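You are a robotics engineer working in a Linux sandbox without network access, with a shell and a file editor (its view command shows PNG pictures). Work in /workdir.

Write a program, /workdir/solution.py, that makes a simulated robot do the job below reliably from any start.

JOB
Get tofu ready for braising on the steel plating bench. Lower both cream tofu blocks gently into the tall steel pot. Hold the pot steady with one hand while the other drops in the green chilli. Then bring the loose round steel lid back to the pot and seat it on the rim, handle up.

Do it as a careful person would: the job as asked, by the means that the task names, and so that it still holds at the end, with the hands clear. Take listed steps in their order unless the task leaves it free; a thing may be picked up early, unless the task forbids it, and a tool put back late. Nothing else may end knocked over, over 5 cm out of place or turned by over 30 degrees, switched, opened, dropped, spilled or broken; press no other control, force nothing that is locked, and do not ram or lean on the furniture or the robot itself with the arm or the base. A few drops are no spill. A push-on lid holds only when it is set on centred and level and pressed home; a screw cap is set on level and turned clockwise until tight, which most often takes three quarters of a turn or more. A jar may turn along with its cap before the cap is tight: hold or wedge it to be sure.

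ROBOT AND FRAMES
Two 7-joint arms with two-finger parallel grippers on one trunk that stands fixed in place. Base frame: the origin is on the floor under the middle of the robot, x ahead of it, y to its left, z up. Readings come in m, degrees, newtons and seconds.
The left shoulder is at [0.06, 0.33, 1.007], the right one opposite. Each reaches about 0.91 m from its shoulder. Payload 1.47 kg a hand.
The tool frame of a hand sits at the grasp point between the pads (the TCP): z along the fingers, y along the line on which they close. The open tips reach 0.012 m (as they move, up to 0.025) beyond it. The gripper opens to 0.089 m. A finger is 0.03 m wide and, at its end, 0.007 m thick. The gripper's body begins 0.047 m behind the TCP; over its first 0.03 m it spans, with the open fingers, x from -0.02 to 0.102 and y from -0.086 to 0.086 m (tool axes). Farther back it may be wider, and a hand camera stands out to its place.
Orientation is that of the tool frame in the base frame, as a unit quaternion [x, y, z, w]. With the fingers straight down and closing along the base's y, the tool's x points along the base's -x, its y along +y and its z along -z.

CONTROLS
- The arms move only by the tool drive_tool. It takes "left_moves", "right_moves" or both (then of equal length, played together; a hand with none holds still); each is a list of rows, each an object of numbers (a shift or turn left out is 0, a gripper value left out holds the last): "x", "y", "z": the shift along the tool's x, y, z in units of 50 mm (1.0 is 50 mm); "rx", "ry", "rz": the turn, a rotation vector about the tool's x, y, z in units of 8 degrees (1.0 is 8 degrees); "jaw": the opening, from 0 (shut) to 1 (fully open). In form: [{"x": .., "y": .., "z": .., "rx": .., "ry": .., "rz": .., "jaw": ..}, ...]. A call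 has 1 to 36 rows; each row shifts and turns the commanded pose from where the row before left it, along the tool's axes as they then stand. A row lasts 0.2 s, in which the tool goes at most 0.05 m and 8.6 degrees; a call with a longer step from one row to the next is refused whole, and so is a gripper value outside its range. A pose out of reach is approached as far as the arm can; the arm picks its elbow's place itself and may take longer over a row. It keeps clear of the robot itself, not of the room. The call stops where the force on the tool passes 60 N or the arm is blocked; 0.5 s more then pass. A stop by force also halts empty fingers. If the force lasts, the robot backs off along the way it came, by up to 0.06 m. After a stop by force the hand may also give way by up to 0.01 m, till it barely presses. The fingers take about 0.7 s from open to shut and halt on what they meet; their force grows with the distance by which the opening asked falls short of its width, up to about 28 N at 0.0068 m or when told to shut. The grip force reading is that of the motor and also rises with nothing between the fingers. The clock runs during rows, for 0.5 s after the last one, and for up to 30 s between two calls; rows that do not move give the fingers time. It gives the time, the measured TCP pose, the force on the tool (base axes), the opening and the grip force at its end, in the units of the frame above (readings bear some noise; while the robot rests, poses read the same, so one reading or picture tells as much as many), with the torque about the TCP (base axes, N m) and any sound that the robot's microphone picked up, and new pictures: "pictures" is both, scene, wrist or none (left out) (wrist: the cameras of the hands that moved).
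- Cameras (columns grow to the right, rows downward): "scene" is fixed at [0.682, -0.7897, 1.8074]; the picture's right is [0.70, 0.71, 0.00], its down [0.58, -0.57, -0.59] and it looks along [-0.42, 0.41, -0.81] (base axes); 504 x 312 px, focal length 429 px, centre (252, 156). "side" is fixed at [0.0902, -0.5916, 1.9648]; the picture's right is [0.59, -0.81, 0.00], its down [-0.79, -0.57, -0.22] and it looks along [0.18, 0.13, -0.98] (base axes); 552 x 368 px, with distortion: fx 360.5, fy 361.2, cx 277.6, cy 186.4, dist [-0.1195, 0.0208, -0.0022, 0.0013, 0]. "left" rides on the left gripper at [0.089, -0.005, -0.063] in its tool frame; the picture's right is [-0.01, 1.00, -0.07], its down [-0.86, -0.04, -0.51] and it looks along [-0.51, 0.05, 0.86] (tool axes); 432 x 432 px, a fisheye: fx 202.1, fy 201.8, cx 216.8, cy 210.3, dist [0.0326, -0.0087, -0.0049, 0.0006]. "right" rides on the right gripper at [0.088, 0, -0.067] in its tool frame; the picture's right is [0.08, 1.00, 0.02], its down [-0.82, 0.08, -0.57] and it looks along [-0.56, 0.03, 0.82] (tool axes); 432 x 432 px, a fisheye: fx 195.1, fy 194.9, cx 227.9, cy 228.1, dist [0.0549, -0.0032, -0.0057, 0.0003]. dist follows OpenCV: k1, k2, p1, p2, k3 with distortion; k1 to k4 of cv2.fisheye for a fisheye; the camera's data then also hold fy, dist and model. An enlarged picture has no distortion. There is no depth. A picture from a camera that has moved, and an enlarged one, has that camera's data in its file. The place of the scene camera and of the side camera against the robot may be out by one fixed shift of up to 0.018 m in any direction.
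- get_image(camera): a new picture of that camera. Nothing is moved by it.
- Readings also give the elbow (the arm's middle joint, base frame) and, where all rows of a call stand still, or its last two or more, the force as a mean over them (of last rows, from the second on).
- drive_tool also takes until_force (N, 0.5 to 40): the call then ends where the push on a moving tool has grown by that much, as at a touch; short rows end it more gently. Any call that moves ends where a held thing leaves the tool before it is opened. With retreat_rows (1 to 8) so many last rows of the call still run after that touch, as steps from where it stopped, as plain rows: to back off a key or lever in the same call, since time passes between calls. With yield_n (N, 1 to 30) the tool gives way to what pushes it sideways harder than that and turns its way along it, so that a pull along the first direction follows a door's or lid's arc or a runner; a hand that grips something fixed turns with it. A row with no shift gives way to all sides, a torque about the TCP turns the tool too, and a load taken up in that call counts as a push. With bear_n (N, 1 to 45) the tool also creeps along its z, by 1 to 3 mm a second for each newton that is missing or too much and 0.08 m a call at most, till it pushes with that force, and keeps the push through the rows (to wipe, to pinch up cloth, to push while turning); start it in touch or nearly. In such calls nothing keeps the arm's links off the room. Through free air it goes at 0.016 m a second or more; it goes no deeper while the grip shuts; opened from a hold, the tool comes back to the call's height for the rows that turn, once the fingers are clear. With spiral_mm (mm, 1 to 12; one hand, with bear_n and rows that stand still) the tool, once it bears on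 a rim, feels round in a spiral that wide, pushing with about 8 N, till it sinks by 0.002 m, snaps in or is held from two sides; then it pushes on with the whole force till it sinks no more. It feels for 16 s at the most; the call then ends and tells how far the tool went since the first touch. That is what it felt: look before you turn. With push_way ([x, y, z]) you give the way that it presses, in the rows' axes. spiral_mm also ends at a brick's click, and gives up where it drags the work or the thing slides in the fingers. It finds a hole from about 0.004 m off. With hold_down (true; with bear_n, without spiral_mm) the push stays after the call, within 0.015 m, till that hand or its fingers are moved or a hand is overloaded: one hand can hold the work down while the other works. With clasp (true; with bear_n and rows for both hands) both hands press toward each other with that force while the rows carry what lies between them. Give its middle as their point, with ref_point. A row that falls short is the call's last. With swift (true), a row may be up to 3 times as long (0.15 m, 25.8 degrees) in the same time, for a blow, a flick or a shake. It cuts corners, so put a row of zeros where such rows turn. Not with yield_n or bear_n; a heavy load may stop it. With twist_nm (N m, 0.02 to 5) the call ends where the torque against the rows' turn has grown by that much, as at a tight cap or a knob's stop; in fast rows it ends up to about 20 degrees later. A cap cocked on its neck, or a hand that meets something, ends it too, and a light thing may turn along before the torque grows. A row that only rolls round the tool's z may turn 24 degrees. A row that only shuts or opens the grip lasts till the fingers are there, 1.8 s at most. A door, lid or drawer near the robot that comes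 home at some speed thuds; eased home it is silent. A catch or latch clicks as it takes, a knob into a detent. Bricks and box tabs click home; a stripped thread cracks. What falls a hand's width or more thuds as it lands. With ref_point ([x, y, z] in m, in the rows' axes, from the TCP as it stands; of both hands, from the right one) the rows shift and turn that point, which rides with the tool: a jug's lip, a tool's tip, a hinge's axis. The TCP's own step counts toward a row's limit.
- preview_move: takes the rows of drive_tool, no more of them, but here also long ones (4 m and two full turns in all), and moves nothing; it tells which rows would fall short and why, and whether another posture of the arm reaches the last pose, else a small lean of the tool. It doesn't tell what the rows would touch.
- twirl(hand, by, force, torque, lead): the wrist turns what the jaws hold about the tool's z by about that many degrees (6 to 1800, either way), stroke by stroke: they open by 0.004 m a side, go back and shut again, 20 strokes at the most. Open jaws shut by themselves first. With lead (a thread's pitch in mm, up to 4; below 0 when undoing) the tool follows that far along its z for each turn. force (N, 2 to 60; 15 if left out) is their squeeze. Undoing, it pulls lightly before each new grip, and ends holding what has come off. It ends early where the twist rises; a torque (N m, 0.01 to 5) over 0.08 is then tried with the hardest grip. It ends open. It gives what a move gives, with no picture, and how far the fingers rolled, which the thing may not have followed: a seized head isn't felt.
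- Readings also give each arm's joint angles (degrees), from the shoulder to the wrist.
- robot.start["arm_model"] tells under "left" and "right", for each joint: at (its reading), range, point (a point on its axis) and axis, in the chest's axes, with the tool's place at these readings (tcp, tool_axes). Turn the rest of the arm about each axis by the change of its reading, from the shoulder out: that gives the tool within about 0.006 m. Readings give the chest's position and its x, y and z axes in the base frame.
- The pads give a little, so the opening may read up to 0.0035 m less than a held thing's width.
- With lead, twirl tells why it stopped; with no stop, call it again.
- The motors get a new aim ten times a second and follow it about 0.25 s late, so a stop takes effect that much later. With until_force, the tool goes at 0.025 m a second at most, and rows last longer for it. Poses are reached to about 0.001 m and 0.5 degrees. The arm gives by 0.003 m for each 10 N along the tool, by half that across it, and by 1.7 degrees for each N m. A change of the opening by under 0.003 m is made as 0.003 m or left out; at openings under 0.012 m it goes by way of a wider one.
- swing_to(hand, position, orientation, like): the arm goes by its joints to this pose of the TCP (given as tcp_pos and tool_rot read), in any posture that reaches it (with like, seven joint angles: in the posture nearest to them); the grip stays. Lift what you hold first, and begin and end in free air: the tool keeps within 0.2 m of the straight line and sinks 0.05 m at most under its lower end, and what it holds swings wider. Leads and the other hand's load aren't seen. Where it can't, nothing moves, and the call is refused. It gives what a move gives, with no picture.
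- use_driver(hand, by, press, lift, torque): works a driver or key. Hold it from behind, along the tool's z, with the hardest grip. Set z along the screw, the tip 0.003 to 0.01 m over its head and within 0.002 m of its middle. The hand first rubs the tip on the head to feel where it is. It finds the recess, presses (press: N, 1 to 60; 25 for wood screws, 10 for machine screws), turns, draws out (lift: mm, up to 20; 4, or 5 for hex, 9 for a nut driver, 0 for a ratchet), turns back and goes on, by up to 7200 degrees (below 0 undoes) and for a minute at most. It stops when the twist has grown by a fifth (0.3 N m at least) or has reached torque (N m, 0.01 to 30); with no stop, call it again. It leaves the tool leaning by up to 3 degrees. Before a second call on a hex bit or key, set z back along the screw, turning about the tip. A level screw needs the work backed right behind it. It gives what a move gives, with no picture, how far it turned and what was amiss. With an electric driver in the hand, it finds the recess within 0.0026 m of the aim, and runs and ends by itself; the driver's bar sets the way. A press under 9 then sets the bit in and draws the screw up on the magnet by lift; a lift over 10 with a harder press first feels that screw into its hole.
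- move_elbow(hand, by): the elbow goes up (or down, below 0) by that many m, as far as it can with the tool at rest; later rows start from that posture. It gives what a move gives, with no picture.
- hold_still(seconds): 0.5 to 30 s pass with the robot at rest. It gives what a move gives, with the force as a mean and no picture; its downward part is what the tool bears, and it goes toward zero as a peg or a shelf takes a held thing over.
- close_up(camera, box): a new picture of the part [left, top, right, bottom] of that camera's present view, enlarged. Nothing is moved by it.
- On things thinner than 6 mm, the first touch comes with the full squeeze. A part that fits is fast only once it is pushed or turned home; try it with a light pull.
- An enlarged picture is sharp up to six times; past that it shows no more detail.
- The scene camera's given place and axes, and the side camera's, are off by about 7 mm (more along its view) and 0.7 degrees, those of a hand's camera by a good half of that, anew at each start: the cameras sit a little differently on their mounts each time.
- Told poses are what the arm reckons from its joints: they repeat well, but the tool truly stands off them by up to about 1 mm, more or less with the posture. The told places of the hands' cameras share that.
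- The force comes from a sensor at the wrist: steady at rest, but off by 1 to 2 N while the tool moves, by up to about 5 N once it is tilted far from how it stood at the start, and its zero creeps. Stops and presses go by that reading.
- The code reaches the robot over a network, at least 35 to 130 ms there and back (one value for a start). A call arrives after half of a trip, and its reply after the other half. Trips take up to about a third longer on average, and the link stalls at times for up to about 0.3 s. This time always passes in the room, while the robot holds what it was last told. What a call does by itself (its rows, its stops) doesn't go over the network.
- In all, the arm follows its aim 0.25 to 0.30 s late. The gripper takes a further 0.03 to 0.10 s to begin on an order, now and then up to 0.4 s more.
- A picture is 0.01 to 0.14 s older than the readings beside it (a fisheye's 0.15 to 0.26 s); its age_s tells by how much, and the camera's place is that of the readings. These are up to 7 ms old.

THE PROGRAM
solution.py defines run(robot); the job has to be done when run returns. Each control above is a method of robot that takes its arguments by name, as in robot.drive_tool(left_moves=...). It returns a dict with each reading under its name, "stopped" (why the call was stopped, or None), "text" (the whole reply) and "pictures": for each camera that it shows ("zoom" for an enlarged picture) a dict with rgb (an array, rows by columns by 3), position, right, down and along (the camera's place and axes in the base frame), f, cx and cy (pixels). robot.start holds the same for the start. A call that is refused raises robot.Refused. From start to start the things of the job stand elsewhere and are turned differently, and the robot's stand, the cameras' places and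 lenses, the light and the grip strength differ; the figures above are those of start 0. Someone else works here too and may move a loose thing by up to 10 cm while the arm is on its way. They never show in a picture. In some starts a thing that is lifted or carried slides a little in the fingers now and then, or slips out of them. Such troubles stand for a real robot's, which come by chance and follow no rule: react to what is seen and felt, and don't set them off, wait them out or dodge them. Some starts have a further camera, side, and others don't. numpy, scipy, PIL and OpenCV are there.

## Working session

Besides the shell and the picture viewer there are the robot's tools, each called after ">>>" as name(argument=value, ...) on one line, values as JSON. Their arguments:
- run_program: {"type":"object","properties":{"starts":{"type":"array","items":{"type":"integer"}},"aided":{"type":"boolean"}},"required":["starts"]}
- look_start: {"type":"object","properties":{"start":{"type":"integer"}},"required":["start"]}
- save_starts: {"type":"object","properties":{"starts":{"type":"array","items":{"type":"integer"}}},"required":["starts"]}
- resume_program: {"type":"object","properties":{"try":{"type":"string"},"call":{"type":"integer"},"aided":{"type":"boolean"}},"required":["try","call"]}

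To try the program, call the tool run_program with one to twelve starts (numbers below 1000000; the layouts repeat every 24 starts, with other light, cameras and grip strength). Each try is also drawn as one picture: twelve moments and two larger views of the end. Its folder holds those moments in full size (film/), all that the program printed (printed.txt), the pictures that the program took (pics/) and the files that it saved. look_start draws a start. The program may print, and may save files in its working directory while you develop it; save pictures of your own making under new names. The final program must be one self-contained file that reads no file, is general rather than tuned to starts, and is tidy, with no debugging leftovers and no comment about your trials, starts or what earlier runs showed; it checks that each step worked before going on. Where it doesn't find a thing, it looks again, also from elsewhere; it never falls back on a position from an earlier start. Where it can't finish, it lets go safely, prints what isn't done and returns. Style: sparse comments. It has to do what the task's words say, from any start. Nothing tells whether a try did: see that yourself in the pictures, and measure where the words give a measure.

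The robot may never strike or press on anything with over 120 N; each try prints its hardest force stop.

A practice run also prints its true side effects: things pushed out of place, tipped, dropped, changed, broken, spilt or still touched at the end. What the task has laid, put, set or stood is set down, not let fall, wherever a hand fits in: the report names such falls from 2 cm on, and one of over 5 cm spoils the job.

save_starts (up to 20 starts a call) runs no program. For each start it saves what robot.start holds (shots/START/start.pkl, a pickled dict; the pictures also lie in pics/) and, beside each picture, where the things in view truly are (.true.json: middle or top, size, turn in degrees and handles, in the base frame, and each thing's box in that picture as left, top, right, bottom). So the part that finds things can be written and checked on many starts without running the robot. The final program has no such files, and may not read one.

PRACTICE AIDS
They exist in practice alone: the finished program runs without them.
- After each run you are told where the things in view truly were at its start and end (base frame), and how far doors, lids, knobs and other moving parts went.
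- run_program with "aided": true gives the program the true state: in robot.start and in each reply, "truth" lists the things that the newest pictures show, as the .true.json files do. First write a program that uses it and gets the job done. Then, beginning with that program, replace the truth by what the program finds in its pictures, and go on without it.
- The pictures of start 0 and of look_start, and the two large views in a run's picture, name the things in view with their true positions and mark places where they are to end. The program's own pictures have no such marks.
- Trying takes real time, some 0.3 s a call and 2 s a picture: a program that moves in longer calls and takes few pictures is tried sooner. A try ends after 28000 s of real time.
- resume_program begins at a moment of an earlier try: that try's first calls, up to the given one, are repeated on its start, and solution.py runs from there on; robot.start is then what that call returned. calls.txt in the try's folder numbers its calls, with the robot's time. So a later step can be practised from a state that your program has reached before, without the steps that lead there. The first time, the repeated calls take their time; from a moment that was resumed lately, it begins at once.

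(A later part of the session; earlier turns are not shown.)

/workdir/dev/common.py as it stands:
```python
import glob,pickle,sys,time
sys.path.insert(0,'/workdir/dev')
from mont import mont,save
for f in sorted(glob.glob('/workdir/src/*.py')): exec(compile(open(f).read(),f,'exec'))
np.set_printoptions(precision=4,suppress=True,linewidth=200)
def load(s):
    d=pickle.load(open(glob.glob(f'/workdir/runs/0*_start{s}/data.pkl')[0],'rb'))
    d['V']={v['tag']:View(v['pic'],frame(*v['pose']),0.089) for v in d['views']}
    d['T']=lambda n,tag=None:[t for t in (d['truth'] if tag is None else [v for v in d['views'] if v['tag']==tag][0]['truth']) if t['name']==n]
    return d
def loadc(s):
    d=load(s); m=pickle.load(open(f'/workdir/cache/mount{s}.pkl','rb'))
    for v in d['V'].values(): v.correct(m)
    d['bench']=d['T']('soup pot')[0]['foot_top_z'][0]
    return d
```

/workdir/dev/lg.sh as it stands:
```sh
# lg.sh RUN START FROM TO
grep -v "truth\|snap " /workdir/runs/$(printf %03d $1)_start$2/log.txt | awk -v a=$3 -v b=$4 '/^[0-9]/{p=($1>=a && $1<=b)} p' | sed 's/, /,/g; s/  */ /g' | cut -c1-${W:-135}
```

```bash
cd /workdir; cat src/70_grips.py src/60_room.py
```

```text
# ---------------------------------------------------------------- picking and placing

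@dataclass
class Grip:
    cost: float
    pose: np.ndarray
    width: float
    opening: float


def fingertips(tips, R, width):
    return frame(tips - tip_reach(width) * R[..., 2], R)


def low_tips(tilt, roll=0.0, opening=0.0):
    """The height of the fingertips' middle at which their lowest corner just clears the bench."""
    return 0.003 + 0.016 * np.abs(np.sin(np.radians(tilt))) + (opening / 2 + 0.007) * np.abs(np.sin(np.radians(roll)))


def grips(arm, thing, poses, cost, width, slacks=(0.014, 0.007)):
    """The grips that fit, the best first. The poses are in the thing's frame."""
    poses, obstacles = thing.pose @ poses, arm.obstacles(thing)
    cost = cost + tight(arm.hand_room(poses, width, obstacles), 0.002, 0.012)

    def with_slack(slack):
        found = ranked(cost + 80 * (slacks[0] - slack), lambda some: arm.penalty(poses[some], width + slack, obstacles))
        return (Grip(total, poses[k], width, width + slack) for total, k in found)

    return heapq.merge(*map(with_slack, slacks), key=lambda grip: grip.cost)


def pick(room, thing, grip, gaps=None, enough=lambda forces: forces[-1] > 3.3):
    """Takes hold of a thing after a last look; softly, if there are gaps to try."""
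    arm = room.near
    arm.origin = grip
    arm.travel(raised(grip.pose, 0.06), gap=grip.opening)
    wide, zoom = room.snap(grip.pose[:3, 3], 0.09)
    if not room.agrees(thing, [zoom], 0.6) or room.glance(wide, thing):
        raise Trouble(f"the {thing.NAME} or something near it has moved")
    arm.move(raised(grip.pose, 0.035))
    if arm.feel(grip.pose, 4) and arm.miss(grip.pose) > 0.005:
        raise Trouble(f"the fingers met something above the {thing.NAME}")
    if gaps is None:
        arm.jaw(0.0)
    else:
        arm.squeeze(gaps, enough)
    if not arm.grips_something():
        arm.jaw(grip.opening)
        raise Trouble(f"the fingers missed the {thing.NAME}")
    arm.take(thing)


def lift(arm):
    arm.move(raised(arm.pose, 0.045), 0.012)
    arm.check_grip()


def let_go(arm, opening, rise=0.06):
    arm.leave()
    arm.jaw(opening)
    arm.move(raised(arm.pose, rise), 0.02)


def set_down(arm, poses, opening, force=1.5):
    """Puts the load down at the first of the poses that the arm gets to, and gives its number."""
    k = arm.travel(*[raised(pose, 0.04) for pose in poses])
    arm.check_grip()
    arm.feel(raised(poses[k], -0.008), force)
    let_go(arm, opening)
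    return k


def clear_hands(room):
    """Takes the far hand away, and puts back what the near one holds."""
    near, far = room.near, room.far
    with contextlib.suppress(Trouble):
        if far.miss(far.rest) > 0.01:
            far.withdraw(0.045)
    with contextlib.suppress(Trouble):
        if near.held:
            set_down(near, [near.origin.pose], near.origin.opening)
    with contextlib.suppress(Trouble):
        if not near.held and near.pose[2, 3] < room.height + 0.22:
            let_go(near, near.gap + 0.004, room.height + 0.23 - near.pose[2, 3])


@contextlib.contextmanager
def recovering(room):
    try:
        yield
    except Hopeless:
        raise
    except Trouble as trouble:
        print(f"Trying again, since {trouble}.")
        clear_hands(room)
        if room.near.origin:
            room.near.failed.append(room.near.origin.pose)


def restore(room, thing, bring, within):
    """Brings a thing that had to be moved back to its place."""
    home = room.homes.get(thing)
    if home is None:
        return
    for _ in range(4):
        with recovering(room):
            room.locate(thing)
            if norm(thing.body() - carried(home, thing.local(thing.body()))).mean() < within:
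                return
            bring(room, home)
    print(f"Not done: putting the {thing.NAME} back.")


def over_rim(room, pose):
    return raised(pose, room.pot.rim[2] + 0.025 - carried(pose, room.near.load)[:, 2].min())


def hover_over_pot(room, plan):
    """Brings the load over the rim above one of the planned poses, looking until the pot is surely below."""
    arm, pot = room.near, room.pot
    for _ in range(4):
        poses, before = plan(), pot.foot
        hovers = [over_rim(room, pose) for pose in poses]
        k = arm.travel(*hovers)
        arm.check_grip()
        if not room.spot(pot, room.snap(pot.rim, 0.2), 0.13):
            room.locate(pot)
        elif norm(pot.foot - before) < 0.012:
            arm.move(frame(pot.foot - before) @ hovers[k])
            return frame(pot.foot - before) @ poses[k]
    raise Trouble("the pot keeps moving")


def landed_in_pot(room, thing, shown):
    """Whether a thing that left the hand over the pot is in it: shown by a picture, or else nowhere around it."""
    pot = room.pot
    if norm(thing.foot - pot.foot) > Pot.RADIUS + 0.02:
        return False
    room.locate(pot)
    if shown(room.snap(pot.foot, 0.1)[1]):
        return True
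    try:
        room.locate(thing)
    except Lost:
        return True
    return False


# ---------------------------------------------------------------- keeping track of the room

class Room:
    """What the robot knows of the bench and the things on it. As a rule the near hand's camera does the looking."""

    def __init__(self, robot):
        self.robot, self.latest = robot, robot.start
        self.near, self.far = Arm(self, "right"), Arm(self, "left")
        self.near.other, self.far.other = self.far, self.near
        self.mount = np.zeros(6)
        self.height = self.bench = self.pot = self.lid = self.chilli = self.tongs = None
        self.blocks, self.homes = [], {}
        self.sides = itertools.cycle((50, -50))

    def call(self, control, **arguments):
        self.latest = {**self.latest, **getattr(self.robot, control)(**arguments)}
        return self.latest

    def things(self):
        return [thing for thing in (self.bench, self.pot, self.lid, self.chilli, self.tongs, *self.blocks)
                if thing and thing not in self.near.held]

    def cover(self, thing):
        """What may hide a thing from the camera."""
        return None if thing is self.pot or thing.foot[2] > self.height + 0.1 else self.pot

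    def snap(self, target, half, arm=None):
        """The whole picture, and an enlarged one of what lies within half of target."""
        arm = arm or self.near
        mount = self.mount if arm is self.near else np.zeros(6)
        self.call("hold_still", seconds=0.5)
        wide = View(self.call("get_image", camera=arm.name)["pictures"][arm.name], arm.pose, arm.gap, arm.load)
        size = len(wide.rgb)
        reach = int(min(wide.f[0] * np.arctan2(half, norm(target - wide.position)), 0.34 * size))
        u, v = np.clip(wide.project(target), reach, size - reach).astype(int).tolist()
        zoom = self.call("close_up", camera=arm.name, box=[u - reach, v - reach, u + reach, v + reach])["pictures"]["zoom"]
        return [wide.correct(mount), View(zoom, arm.pose, arm.gap, arm.load).correct(mount)]

    def lookouts(self, target, above, yaw, tilt, arm=None):
        """Poses from which the camera looks down on target, the best first. A load stays over the bare bench."""
        arm = arm or self.near
        outward = azimuth(target - arm.chain.shoulder)
        yaws, tilts, back, aside = choices(outward + np.arange(-150, 151, 15), [0, 15, 30, 45], np.arange(0, 0.33, 0.03),
                                           [0.03, 0.06, 0.09] if arm.held else [0])
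        R = pointing_down(yaws, tilts)
        eyes = at_height(target, self.height + above) - np.outer(back, heading(outward)) - aside[:, None] * heading(yaws)
        poses = frame(eyes - R @ [0.088, 0, -0.065], R)
        sight = np.einsum("ni,nij->nj", unit(target - eyes), R)
        cost = 12 * back + np.abs(wrap(yaws - yaw)) / 120 + np.abs(tilts - tilt) / 40
        cost[(sight[:, 0] < -0.55) | (sight[:, 0] > 0.15) | (np.abs(sight[:, 1]) > 0.5)] = np.inf
        if arm.held:
            cost += tight(norm((poses[:, :3, 3] - target)[:, :2]), 0.11, 0.15) + tight(self.bench.room(poses[:, :3, 3]), 0, 0.08)
        obstacles = arm.obstacles()
        found = ranked(cost, in_turn(
            lambda some: tight(arm.hand_room(poses[some], arm.gap, obstacles, arm.load), 0.025, 0.04),
            lambda some: arm.penalty(poses[some], arm.gap, obstacles, 0, arm.load)))
        return (poses[k] for _, k in found)

    def look(self, target, above, half, yaw=None, arm=None):
        arm = arm or self.near
        yaw = azimuth(arm.pose[:3, 1]) + 90 if yaw is None else yaw
        poses = few(self.lookouts(target, above, yaw, 15, arm), 16, "look from")[::3]
        if not arm.held and abs(arm.joints[2]) > 0.9:
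            arm.unwind(poses[0])
        arm.travel(*poses)
        return self.snap(target, half, arm)

    def survey(self):
        """Finds the pot in the first pictures, then looks along the bench on both sides of it."""
        hands = {arm.name: arm.pose for arm in (self.near, self.far)}
        guesses = pot_guesses([View(picture, hands.get(name)) for name, picture in self.robot.start["pictures"].items()])
        safe = min(pose[2, 3] for pose in hands.values()) - 0.42
        for attempt in range(5):
            guess = guesses[0]
            self.near, self.far = sorted((self.near, self.far), key=lambda arm: norm(arm.chain.shoulder - guess.foot))
            self.height = max(guess.foot[2], min(safe, guess.foot[2] + 0.04))
            self.far.park()
            views = self.sweep(guess.foot)
            found = [pair for z in np.arange(-0.075, 0.08, 0.015)
                     for pair in find(Pot(), views[::2], guess.foot + z * UP, 0.2, count=1, rise=0.006)]
            pot, score = max(found, key=lambda pair: pair[1])
            if score < 0.25:
                guesses.append(guesses.pop(0))
                continue
            self.pot, self.height, guesses[0] = pot, pot.foot[2], pot
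            close = self.take_stock(views)
            unmoved = all(self.agrees(thing, views, 0.4, 0.02) for thing in close)
            if attempt > 1 or (unmoved and not any(self.lacks(view, pot) for view in views[::2])):
                return self.measure(views, close)
        raise Lost("the pot is nowhere to be seen")

    def sweep(self, centre):
        views = []
        for along, yaw, tilt in [(-0.3, 20, 30), (-0.15, 100, 0), (0, -110, 30), (0.15, -30, 0), (0.3, 70, 15)]:
            target = at_height(centre - self.near.chain.outward * along * heading(azimuth(centre) + 90), self.height)
            poses = self.lookouts(target, 0.46, azimuth(target - self.near.chain.shoulder) + yaw, tilt)
            if any(self.near.swing(pose) for pose in itertools.islice(poses, 4)):
                views += self.snap(target, 0.36)
        self.mount = calibrate(views)
        return [view.correct(self.mount) for view in views]

    def take_stock(self, views):
        """Finds every thing. Gives, for each, the pictures that showed it from close by."""
        foot = self.pot.foot
        tongs, score = find(Tongs(), views, foot, 0.62, self.pot, 2)[0]
        self.tongs = tongs if score > Tongs.SURE else None
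        self.blocks, self.chilli, self.lid = [Block(foot), Block(foot)], Chilli(foot), Lid(foot)
        close = {thing: self.seek(thing, views) for thing in (*self.blocks, self.chilli, self.lid)}
        return {**close, self.pot: self.locate(self.pot)}

    def measure(self, views, close):
        """Maps the bench, feels its height, and fits the things' places and sizes to that."""
        views = views + [view for pair in close.values() for view in pair]
        self.mount = calibrate(views)
        views = [view.correct(self.mount) for view in views]
        small = [thing for thing in (self.chilli, self.tongs, *self.blocks) if thing]
        self.bench = Bench(views, self.pot, self.lid, small)
        self.touch_bench()
        for thing in (self.pot, self.lid, *small):
            thing.foot = at_height(thing.foot, self.height)
            its_views, cover = close.get(thing, views)[1:], self.cover(thing)
            sized = fit(thing, its_views, cover, grow=0.02)[0]
            thing.become(sized if abs(sized.scale - 1) > 0.025 else fit(thing, its_views, cover)[0])

    def spots(self, centre, half, room, skip=()):
        """Places on the bench with that much free room around them."""
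        spots = level_grid(at_height(centre, self.height), half, 0.025).reshape(-1, 3)
        spots = spots[self.free(spots, skip) >= room]
        return spots[np.argsort(norm(spots - centre))]

    def free(self, points, skip=()):
        loose = [thing.distance(points) for thing in self.things() if thing is not self.bench and thing not in skip]
        return np.min([self.bench.room(points), *loose], axis=0)

    def touch_bench(self):
        arm = self.near
        centre = (self.pot.foot + self.blocks[0].foot + self.blocks[1].foot) / 3
        spots = self.spots(centre, 0.35, 0.04)
        k, yaw = choices(np.arange(len(spots)), np.arange(0, 360, 30))
        poses = frame(spots[k] + tip_reach(0.02) * UP, pointing_down(yaw))
        cost = 4 * norm(spots[k] - centre) + tight(self.free(spots[k]), 0.04, 0.07)
        for _, best in ranked(cost, lambda some: arm.penalty(poses[some], 0.02, arm.obstacles())):
            arm.travel(raised(poses[best], 0.05), gap=0.02)
            arm.move(raised(poses[best], 0.015))
            touched = arm.feel(raised(poses[best], -0.015), 4)
            height = arm.pose[2, 3] - tip_reach(0.02)
            arm.move(raised(poses[best], 0.05))
            if touched and abs(height - self.height) < 0.01:
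                self.height = height
            return

    def inspect(self, thing, yaw):
        return self.look(thing.middle, 0.39 if self.near.held else 0.32 if self.cover(thing) else 0.44, 0.17, yaw)

    def locate(self, thing, yaw=None):
        """Looks at a thing afresh and notes where it is now. Gives the pictures that showed it."""
        outward = azimuth(thing.foot - self.near.chain.shoulder)
        ways, wides = [yaw, outward + 60, outward - 60], []
        for _ in range(4):
            before = thing.foot
            views = self.inspect(thing, ways[len(wides) % 3])
            if not self.spot(thing, views[1:], 0.13):
                wides.append(views[0])
            elif norm(thing.foot - before) < 0.04:
                self.glance(views[0], thing)
                return views
        return self.seek(thing, wides or views)

    def leads(self, thing, views):
        """Where a thing may be: by these pictures first, then by new ones from all along the bench."""
        yield from self.sightings(thing, views, at_height(thing.foot, self.height), 0.6, 6)[:3]
        shoulder = self.near.chain.shoulder
        for aside in (20, -20, 0, 45, -45, 70, -70):
            with contextlib.suppress(Blocked):
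                place = at_height(shoulder + 0.48 * heading(azimuth(thing.foot - shoulder) + aside), self.height)
                yield from self.sightings(thing, self.look(place, 0.42, 0.31)[1:], place, 0.28, 4)[:2]

    def seek(self, thing, views):
        """Checks the leads from close by until one is sure, or else takes the best. Gives its pictures."""
        checked, best = [], (0.7, None, None)
        for _, guess in self.leads(thing, views):
            if any(norm(guess.foot - place) < 0.03 for place in checked):
                continue
            checked.append(guess.foot)
            with contextlib.suppress(Blocked):
                pair = self.inspect(guess, azimuth(guess.foot - self.near.chain.shoulder) + next(self.sides))
                for sureness, seen in self.sightings(thing, pair[1:], guess.foot, 0.04, 1):
                    if sureness > best[0]:
                        best = sureness, seen, pair
            if best[0] > 1:
                break
        if best[1] is None:
            raise Lost(f"the {thing.NAME} is nowhere to be seen")
        thing.become(best[1])
        return best[2]

    def sightings(self, thing, views, centre, half, count):
        """(sureness, look-alike), the surest first. 1 is sure, and being at the thing's last place adds to it."""
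        twins = [block for block in self.blocks if block is not thing] if isinstance(thing, Block) else []
        found = []
        for seen, score in find(thing, views, centre, half, self.cover(thing), count):
            moved = norm(seen.foot - thing.foot)
            on_bench = self.bench is None or self.bench.room(seen.foot) > 0 or moved < 0.13
            if on_bench and all(norm(seen.foot - twin.foot) > 0.038 for twin in twins):
                found.append((score / thing.SURE + 0.3 * (moved < 0.02), seen))
        return sorted(found, key=lambda pair: -pair[0])

    def spot(self, thing, views, half):
        """Moves a thing to where the pictures show it; False if they don't."""
        found = self.sightings(thing, views, thing.foot, half, 2)
        sure = bool(found) and found[0][0] > 1
        if sure:
            thing.become(found[0][1])
        return sure

    def agrees(self, thing, views, share, within=0.008):
        """Whether the pictures show a thing where it is believed to be."""
        seen, score = fit(thing, views, self.cover(thing), shift=0.002)
        return score > share * thing.SURE and norm(seen.foot - thing.foot) < within

    def chilli_in_hand(self):
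        """Whether green shows between the fingers, where a grip too slack to be felt may still hold the chilli."""
        x, z = choices(np.arange(-0.01, 0.011, 0.002), np.arange(0, 0.021, 0.002))
        wide, _ = self.snap(self.near.pose[:3, 3], 0.05)
        return wide.green(carried(self.near.pose, xyz(x, 0, z))).mean() > 0.3

    def lacks(self, view, thing):
        """Whether a picture shows the thing's place without the thing."""
        shown = view.sees(thing.place(thing.outline()[:, :3]), self.cover(thing))
        return shown.mean() > 0.7 and not self.agrees(thing, [view], 0.7, 0.025)

    def glance(self, view, *known):
        """Notices other things that are plainly no longer where they were; True if there are any."""
        moved = False
        for thing in self.things():
            if thing not in (self.bench, *known) and norm((thing.middle - view.position)[:2]) < 0.33:
                before = thing.foot
                if self.lacks(view, thing) and self.spot(thing, [view], 0.13):
                    moved |= norm(thing.foot - before) > 0.02
        return moved
```

```bash
cd /workdir; cat src/50_arm.py; grep -n "class Chilli" -A45 src/30_things.py
```

```text
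# ---------------------------------------------------------------- moving an arm

class Arm:
    """One arm: where it may go among the things of the room, and going there."""

    def __init__(self, room, name):
        self.room, self.name = room, name
        self.chain = Chain(room.robot.start, name)
        self.held, self.load, self.origin, self.other = {}, None, None, None
        self.failed = []

    def read(self, key):
        return np.array(self.room.latest[f"{self.name}_{key}"], float)

    @property
    def pose(self):
        return frame(self.read("tcp_pos"), Rotation.from_quat(self.read("tool_rot")).as_matrix())

    @property
    def joints(self):
        return np.radians(self.read("joint angles"))

    @property
    def gap(self):
        return float(np.clip(self.read("finger_gap"), 0, 0.089))

    def take(self, *things):
        self.held = {thing: inv(self.pose) @ thing.pose for thing in things}
        self.load = carried(inv(self.pose), np.vstack([thing.body() for thing in things]))

    def leave(self):
        """Notes that what the hand held now lies below it."""
        for thing, relative in self.held.items():
            now = self.pose @ relative
            thing.foot, thing.yaw = at_height(now[:3, 3], self.room.height), azimuth(now[:3, 0])
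        self.held, self.load = {}, None

    def weight(self):
        self.room.call("hold_still", seconds=1)
        return -self.read("ft_force")[2]

    def grips_something(self):
        return self.gap > 0.002 and self.read("finger_force") > 0.45

    def check_grip(self):
        if not self.grips_something() and not (self.room.chilli in self.held and self.room.chilli_in_hand()):
            self.leave()
            raise Dropped(f"the {self.name} hand is empty")

    def shape(self, pose=None, gap=None):
        if pose is None:
            return ArmShape(self.pose, self.gap, self.chain.balls(self.joints[None])[0])
        return ArmShape(pose, gap, self.chain.balls(self.chain.solve(pose[None])[0])[0])

    def obstacles(self, *skip):
        return [thing for thing in self.room.things() if thing not in skip] + [self.other.shape()]

    def hand_room(self, poses, gap, obstacles, load=None):
        """The least distance of the hand and its load from the obstacles and the bench, at each pose."""
        local = hand_points(round(gap, 3))
        points = carried(poses, local if load is None else np.vstack([local, load]))
        room = np.min([norm(points[..., :2] - self.chain.shoulder[:2]) - 0.09, norm(points[..., :2]) - 0.06], axis=0)
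        for thing in obstacles:
            near = thing.distance(carried(poses, -0.08 * UP[None]))[:, 0] < (0.2 if load is None else 0.35)
            room[near] = np.minimum(room[near], thing.distance(points[near]))
        slim = np.r_[local[:, 2] > -0.02, np.ones(points.shape[1] - len(local), bool)]
        return (np.minimum(room, points[..., 2] - self.room.height + 0.02 * slim) - 0.002 * ~slim).min(1)

    def arm_room(self, q, obstacles):
        centres = self.chain.balls(q)[:, :-4]
        room = [thing.distance(centres) for thing in obstacles] + [centres[..., 2] - self.room.height]
        return (np.min(room, axis=0) - Chain.BALLS[:-4]).min(1)

    def penalty(self, poses, gap, obstacles, lift=0.05, load=None):
        """How awkward each pose is, together with the pose that much above it."""
        def posture(some, by):
            q, miss = self.chain.solve(raised(poses[some], by))
            return (self.chain.strain(q, miss) + tight(self.arm_room(q, obstacles), 0.008, 0.04)) / 2

        again = sum((norm((poses - pose)[:, :3, 3]) < 0.07) & (np.abs(poses - pose).max((1, 2)) < 0.15) for pose in self.failed)
        return again + in_turn(lambda some: tight(self.hand_room(poses[some], gap, obstacles, load), 0.002, 0.02),
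                               lambda some: posture(some, 0), lambda some: posture(some, lift))(np.arange(len(poses)))

    def route(self, start, joints, goal, gap, step=0.045, obstacles=None):
        """Poses, one for each row, that lead up, across and down to goal."""
        centre, obstacles = at_height(self.chain.shoulder, 0), obstacles or self.obstacles()
        a, b = start[:3, 3] - centre, goal[:3, 3] - centre
        change = Rotation.from_matrix(goal[:3, :3] @ start[:3, :3].T).as_quat()
        short = wrap(2 * np.arctan2(change[2], change[3]), 2 * np.pi)
        ends = self.hand_room(np.stack([start, goal]), gap, obstacles, self.load) - 0.003
        tops = np.r_[max(a[2], b[2]) + np.arange(0, 0.33, 0.04), (a[2] + b[2]) / 2, min(a[2], b[2])]
        shapes = [(0, 1, 0.02), (0.2, 1, 0.02), (0, 0.8, 0.02), (0.3, 0.7, 0.015), (0, 1, 0.008), (0.4, 0.6, 0.008)]
        for (first, last, margin), top, spin in itertools.product(shapes, tops, [short, short - np.copysign(2 * np.pi, short)]):
            lean = rotvec(start[:3, :3].T @ turn(-spin * UP) @ goal[:3, :3])
            share, z, need = [], [], []
            for s0, s1, z0, z1, room in [(0, first, a[2], top, ends[0]), (first, last, top, top, margin),
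                                         (last, 1, top, b[2], ends[1])]:
                n = int(np.ceil(max(np.hypot((s1 - s0) * 1.1 * norm((b - a)[:2]), z1 - z0) / step,
                                    (s1 - s0) * np.degrees(np.hypot(spin, norm(lean))) / 7.5)))
                share, z = np.r_[share, np.linspace(s0, s1, n + 1)[1:]], np.r_[z, np.linspace(z0, z1, n + 1)[1:]]
                need += [min(room, margin)] * n
            radius = norm(a[:2]) + share * (norm(b[:2]) - norm(a[:2]))
            way = heading(azimuth(a) + share * wrap(azimuth(b) - azimuth(a)))
            path = frame(centre + radius[:, None] * way + np.outer(z, UP),
                         turn(np.outer(share * spin, UP)) @ start[:3, :3] @ turn(np.outer(share, lean)))
            if (self.hand_room(path, gap, obstacles, self.load) < need).any():
                continue
            q = self.chain.track(joints, path)
            if q is not None and self.arm_room(q, obstacles).min() > 0:
                return path
        return None

    def follow(self, path, gap=None, **options):
        """Drives through the poses; True if a touch ended it."""
        rows, last = [], self.pose
        for pose in path:
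            step = inv(last) @ pose
            twist = rotvec(step[:3, :3])
            n = int(max(norm(step[:3, 3]) / 0.049, np.degrees(norm(twist)) / 8.4)) + 1
            for i in range(n):
                values = np.r_[step[:3, 3] @ turn(twist * i / n) / 0.05, np.degrees(twist) / 8] / n
                rows.append(dict(zip(("x", "y", "z", "rx", "ry", "rz"), values.tolist())))
            last = pose
        if gap is not None:
            rows[0]["jaw"] = min(gap / 0.089, 1)
        for first in range(0, len(rows), 36):
            stopped = self.room.call("drive_tool", **{f"{self.name}_moves": rows[first:first + 36]}, **options)["stopped"]
            if stopped and "left the tool" in stopped:
                self.leave()
                raise Dropped(f"the {self.name} hand lost what it held")
            if stopped and "as was asked" not in stopped:
                raise Trouble(stopped)
            if stopped:
                return True
        return False

    def miss(self, goal):
        step = inv(self.pose) @ goal
        return norm(step[:3, 3]) + 0.1 * norm(rotvec(step[:3, :3]))

    def move(self, goal, step=0.03, **options):
        """Goes straight to goal; True if a touch ended it."""
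        touched = self.follow(straight(self.pose, goal, step), **options)
        if not touched and self.miss(goal) > 0.015:
            raise Trouble(f"the {self.name} arm fell short")
        return touched

    def feel(self, goal, force):
        """Creeps toward goal; True if something pushes back before it gets there."""
        rest = self.read("ft_force")
        for _ in range(5):
            if not self.move(goal, 0.004, until_force=force):
                return False
            if norm(self.read("ft_force") - rest) > 0.6 * force:
                break
        return True

    def jaw(self, *gaps):
        self.room.call("drive_tool", **{f"{self.name}_moves": [{"jaw": min(gap / 0.089, 1)} for gap in gaps]})

    def squeeze(self, gaps, enough):
        """Tries each gap until the forces felt so far are enough. The fingers make no small steps, so they open before each."""
        forces = [0, 0]
        for gap in gaps:
            self.jaw(min(self.gap, gap + 0.002) + 0.0045, gap)
            forces.append(self.read("finger_force"))
            if enough(forces):
                return

    def swing(self, goal, joints=None):
        """Goes by the joints, as a rule into the posture with the elbow up; only for free air."""
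        like = np.degrees(self.chain.solve(goal[None])[0][0] if joints is None else joints)
        try:
            self.room.call("swing_to", hand=self.name, position=goal[:3, 3].tolist(), like=like.tolist(),
                           orientation=Rotation.from_matrix(goal[:3, :3]).as_quat().tolist())
        except self.room.robot.Refused:
            return False
        return self.miss(goal) < 0.01

    def travel(self, *goals, gap=None, step=None):
        """Goes to the first of the goals to which there is a way, and gives its number."""
        step = step or (0.025 if self.held else 0.045)
        if self.miss(goals[0]) < 0.002:
            self.follow(goals[:1], gap)
            return 0
        for attempt in range(2):
            for k, goal in enumerate(goals):
                path = self.route(self.pose, self.joints, goal, max(self.gap, gap or 0), step)
                if path is not None:
                    self.follow(path, gap)
                    if self.miss(goal) < 0.008:
                        return k
            if self.held or attempt:
                break
            self.unwind(goals[0])
        self.failed += goals
        raise Blocked(f"the {self.name} arm found no way")

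    def high_poses(self, near):
        """Poses in free air above near, the most alike first."""
        inward, upright = choices(np.arange(0, 0.3, 0.04), [0, 0.5, 1])
        way = unit(at_height(near[:3, 3] - self.chain.shoulder, 0))
        poses = frame(at_height(near[:3, 3], self.room.height + 0.36) - np.outer(inward, way),
                      turn(np.outer(upright, np.cross(near[:3, 2], -UP))) @ near[:3, :3])
        found = ranked(5 * inward + upright / 2, lambda some: self.penalty(poses[some], self.gap, self.obstacles(), 0))
        return [poses[k] for _, k in found]

    def unwind(self, goal):
        """Rises into free air and there takes a posture from which goal is easy to reach."""
        here = self.pose
        top = self.room.height + 0.36
        if here[2, 3] < top - 0.03:
            lifts = raised(here, np.arange(0.02, top - here[2, 3], 0.02)[:, None])
            self.follow([*lifts[self.chain.solve(lifts)[1] < 0.001], *self.high_poses(here)[:1]] or lifts)
        if self.pose[2, 3] < top - 0.08:
            return
        for pose in self.high_poses(goal)[:10]:
            back = self.chain.track(self.chain.solve(goal[None])[0][0], straight(goal, pose, 0.02))
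            if back is not None and self.route(pose, back[-1], goal, self.gap) is not None and self.swing(pose, back[-1]):
                return

    @property
    def rest(self):
        return frame(self.chain.shoulder + [0.27, 0, 0.24], pointing_down(10 * self.chain.outward))

    def park(self):
        if self.miss(self.rest) > 0.01 and not (self.pose[2, 3] > self.room.height + 0.33 and self.swing(self.rest)):
            self.travel(self.rest)

    def withdraw(self, opening):
        self.jaw(opening)
        self.move(self.pose @ frame(-0.06 * UP), 0.015)
        self.park()

162:class Chilli(Thing):
163-    """Its stalk points along x."""
164-    NAME, SURE, PERIOD = "chilli", 1.05, 360
165-    LENGTH, RADIUS = 0.123, 0.009
166-    PROFILE = np.array([(-0.056, 0.002), (-0.030, 0.0055), (0.0, 0.0075), (0.025, 0.0085), (0.044, 0.007)])
167-
168-    def outline(self):
169-        return np.vstack([line((a[0], s * a[1], self.RADIUS), (b[0], s * b[1], self.RADIUS))
170-                          for a, b in zip(self.PROFILE, self.PROFILE[1:]) for s in (1, -1)])
171-
172-    def patches(self):
173-        z = self.RADIUS
174-        inside = np.vstack([line((-0.058, 0, z), (0.058, 0, z)), self.outline() * [1, 0.5, 1, 1, 1, 1]])
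175-        around = self.outline()
176-        around[:, 1] += 0.006 * np.sign(around[:, 1])
177-        ends = [line((s * 0.066, 0, z), (s * 0.078, 0, z), 0.002) for s in (1, -1)]
178-        return [(GREEN, 1.0, inside), (GREEN, -1.0, np.vstack([around] + ends))]
179-
180-    def shape(self, q):
181-        return rod_distance(q, (-0.054, 0, self.RADIUS), (0.054, 0, self.RADIUS)) - self.RADIUS
182-
183-
184-class Tongs(Thing):
185-    """Its foot is under the hinge, and the arms open along x."""
186-    NAME, SURE, PERIOD, TURN_STEP = "tongs", 0.92, 360, 3
187-    SHAFT, PADDLE, TIP, LENGTH, MIDDLE = 0.203, 0.23, 0.255, 0.272, 0.015
188-
189-    @classmethod
190-    def arm(cls, x, side, out=0.0):
191-        return xyz(x, side * (0.0047 + 0.110 * x + out), cls.MIDDLE)
192-
193-    def outline(self):
194-        return np.vstack([line(self.arm(0.03, s, d), self.arm(0.26, s, d), 0.008)
195-                          for s in (1, -1) for d in (0.004, -0.004)])
196-
197-    def patches(self):
198-        def along(spans, out=0.0):
199-            return np.vstack([line(self.arm(a, s, out), self.arm(b, s, out)) for s in (1, -1) for a, b in spans])
200-        return [(RED, 1.0, along([(0.028, 0.17), (0.22, 0.264)])), (RED, -0.8, along([(0.03, 0.26)], 0.018)),
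201-                (RED, -0.3, along([(0.175, 0.214), (0.272, 0.29)]))]
202-
203-    def shape(self, q):
204-        across = np.abs(q[..., 1]) - 0.0047 - 0.110 * np.clip(q[..., 0], 0, self.LENGTH)
205-        return box_distance(np.stack([q[..., 0], across, q[..., 2]], -1),
206-                            [-0.025, -0.003, 0], [self.LENGTH + 0.004, 0.003, 2 * self.MIDDLE])
207-
```

```bash
cd /workdir; cat dev/f.sh; cat dev/build.sh; cat dev/rr.py; ls runs | tail -5; ls runs/*117* | head -30; cat dev/hooks.py | head -80
```

```text
W=400 bash /workdir/dev/lg.sh $1 $2 $3 $4 | grep -v "skewer\|find\|fit " | sed 's/advance\///; s/strip\///; s/ q\[[^]]*\]//; s/\(\.[0-9][0-9][0-9]\)[0-9]/\1/g; s/\b0\././g; s/ [0-9]*s / /' | cut -c1-130
cd /workdir; cat src/*.py > solution.py
for f in "$@"; do cat dev/$f.py >> solution.py; done
python3 -m py_compile solution.py
"""load a run's rec.pkl"""
import os; os.environ['OMP_NUM_THREADS']=os.environ['OPENBLAS_NUM_THREADS']='1'
import common, glob
from common import *
np.set_printoptions(precision=3, suppress=True, linewidth=200)
class Fake:
    class Refused(Exception): pass
    def __init__(s, start): s.start=start
def rec(run, s): return pickle.load(open(f'/workdir/runs/{int(run):03d}_start{s}/rec.pkl','rb'))
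def views_of(r, k, mount=None):
    sn=r['snaps'][k]
    return [View(p, sn['tool'], sn['gap'], sn['load']).correct(r['snaps'][-1]['mount'] if mount is None else mount) for p in sn['pics']]
def room_of(r, k=-1, things=None):
    sn=r['snaps'][k]; room=Room(Fake(r['start'])); room.height=sn['height']; room.mount=sn['mount']
    for name, v in things or sn['things']:
        t=getattr(common,name)(**v)
        if name=='Block': room.blocks.append(t)
        else: setattr(room,name.lower(),t)
    if 'bench' in r: room.bench=Bench.__new__(Bench); vars(room.bench).update(r['bench'])
    if room.pot: room.near,room.far=sorted((room.near,room.far),key=lambda a:norm(a.chain.shoulder-room.pot.foot))
    put(room.near, sn['tool']); put(room.far, room.far.rest); room.near.load=sn['load']
    return room
def put(arm, T=None, q=None, gap=None):
    if T is None: T=arm.chain.forward(np.radians(np.array([q],float)))[0][0]
    if q is None: q=np.degrees(arm.chain.solve(T[None])[0][0])
    L=arm.room.latest=dict(arm.room.latest); h=arm.name
    L[h+'_tcp_pos']=T[:3,3]; L[h+'_tool_rot']=Rotation.from_matrix(T[:3,:3]).as_quat(); L[h+'_joint angles']=q
    if gap is not None: L[h+'_finger_gap']=gap
def desc(T): return '%s y%.0f t%.0f'%(T[:3,3],azimuth(T[:3,0]),np.degrees(np.arcsin(T[2,0])))
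117_start229
117_start230
117_start232
117_start237
117_start238
runs/117_start217:
calls.txt
film
film.png
log.txt
pics
printed.txt
rec.pkl
solution.py

runs/117_start218:
calls.txt
film
film.png
log.txt
pics
printed.txt
rec.pkl
solution.py

runs/117_start220:
calls.txt
film
film.png
log.txt
pics
printed.txt
rec.pkl
solution.py


# ---- dev hooks
import pickle, sys, time, traceback
LOG = open("log.txt", "w", buffering=1)
REC = dict(follows=[], snaps=[])
def log(*a): LOG.write(' '.join(map(str, a)) + '\n')
np.set_printoptions(precision=4, suppress=True, linewidth=200)
def _wrap(owner, name, before=None, after=None):
    f = owner[name] if isinstance(owner, dict) else getattr(owner, name)
    def g(*a, **k):
        x = before(*a, **k) if before else None
        r = f(*a, **k)
        if after: after(r, x, *a, **k)
        return r
    if isinstance(owner, dict): owner[name] = g
    else: setattr(owner, name, g)
def _where(): return '/'.join(f.name for f in traceback.extract_stack()[:-2] if len(f.name) > 1 and f.name[0] not in '_<' and f.name != 'follow').split('run/')[-1].split('/', 1)[-1]
N = [0]
def _call(r, x, room, control, **k):
    N[0] += 1; REC['room'] = room
    h = k.get('hand') or ('left' if 'left_moves' in k else 'right' if 'right_moves' in k else None)
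    if 'truth' in r and control == 'get_image':
        log('   truth', [(t['name'].split()[-1], t['centre'], t.get('top_z') or t.get('yaw')) for t in r['truth'] if t['name'] in ('tofu block', 'soup pot', 'tongs', 'chilli', 'pot lid')])
    for line in r.get('text', '').splitlines():
        if 'sound' in line.lower() or 'heard' in line.lower(): log('   SOUND', line[:100])
    if h:
        log('%d %.0fs %s %s%s F%s g%.1f/%.1f q%s %s' % (N[0], r['clock'], _where(), h[0], [round(v, 4) for v in r[h + '_tcp_pos']], r[h + '_ft_force'], 1000 * r[h + '_finger_gap'], r[h + '_finger_force'],
            [int(v) for v in r[h + '_joint angles']], (r['stopped'] or '').split('): ')[-1].split(';')[0].replace('the force on the tool changed by as much as was asked', 'TOUCH')))
_wrap(Room, 'call', None, _call)
_wrap(Arm, 'follow', lambda s, *a, **k: s.read('joint angles'), lambda r, q, s, path, *a, **k: r or REC['follows'].append((s.name, q, np.array(path), s.read('joint angles'))))
def _snap(r, x, room, *a):
    log('   snap', len(REC['snaps']), _where())
    REC['snaps'].append(dict(where=_where(), tool=room.near.pose, gap=room.near.gap, load=room.near.load, mount=room.mount, height=room.height, truth=room.latest.get('truth'),
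        things=[(type(t).__name__, dict(vars(t))) for t in room.things() + list(room.near.held) if isinstance(t, Thing)],
        pics=[dict(rgb=v.rgb, model=v.model, dist=v.dist, f=v.f[0], fy=v.f[1], cx=v.c[0] + .5, cy=v.c[1] + .5, position=v.told[0], right=v.told[1][:, 0], down=v.told[1][:, 1], along=v.told[1][:, 2]) for v in r]))
_wrap(Room, 'snap', None, _snap)
def _s(t, s): return '%s y%.0f%s =%.2f' % (t.foot, t.yaw, ' h%.0f' % (1000 * t.size[2]) if isinstance(t, Block) else '', s)
_wrap(globals(), 'find', None, lambda r, x, t, *a, **k: 'rise' in k or log('   find', t.NAME, ' | '.join(_s(*p) for p in r[:3])))
_wrap(globals(), 'fit', None, lambda r, x, t, *a, **k: _where().split('/')[-1] in ('find', 'pot_guesses', 'glance') or log('   fit', t.NAME, _s(*r), 'd', (1000 * (r[0].foot - t.foot)).round(1), 's%.3f' % r[0].scale))
_wrap(globals(), 'calibrate', None, lambda r, *a: log('   mount', (r * [1000, 1000, 1000, 57, 57, 57]).round(2)))
_wrap(globals(), 'skewer', None, lambda r, *a: log('   skewer', np.array(r)))
_wrap(Arm, 'route', None, lambda r, *a, **k: r is None and log('   NOROUTE'))
_wrap(Arm, 'weight', None, lambda r, x, a: log('   weight', a.name, round(r, 2)))
_print = print
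SAID = []
def print(x):
    log('!!!', x); SAID.append(x)
    if len(SAID) < 5 or not x.startswith('Trying'): _print(x.replace('Trying again, since the', '%d:' % N[0]))
_run = run
def run(robot):
    try:
        _run(robot)
    except BaseException:
        log(traceback.format_exc()[-900:]); print(traceback.format_exc().splitlines()[-1])
    finally:
        room = REC.pop('room', None); REC['start'] = {k: v for k, v in robot.start.items() if k != 'pictures'}
        if room and room.bench: REC['bench'] = {k: v.astype('f4') if isinstance(v, np.ndarray) else v for k, v in vars(room.bench).items()}
        pickle.dump(REC, open('rec.pkl', 'wb')); log('cpu', time.process_time())
```

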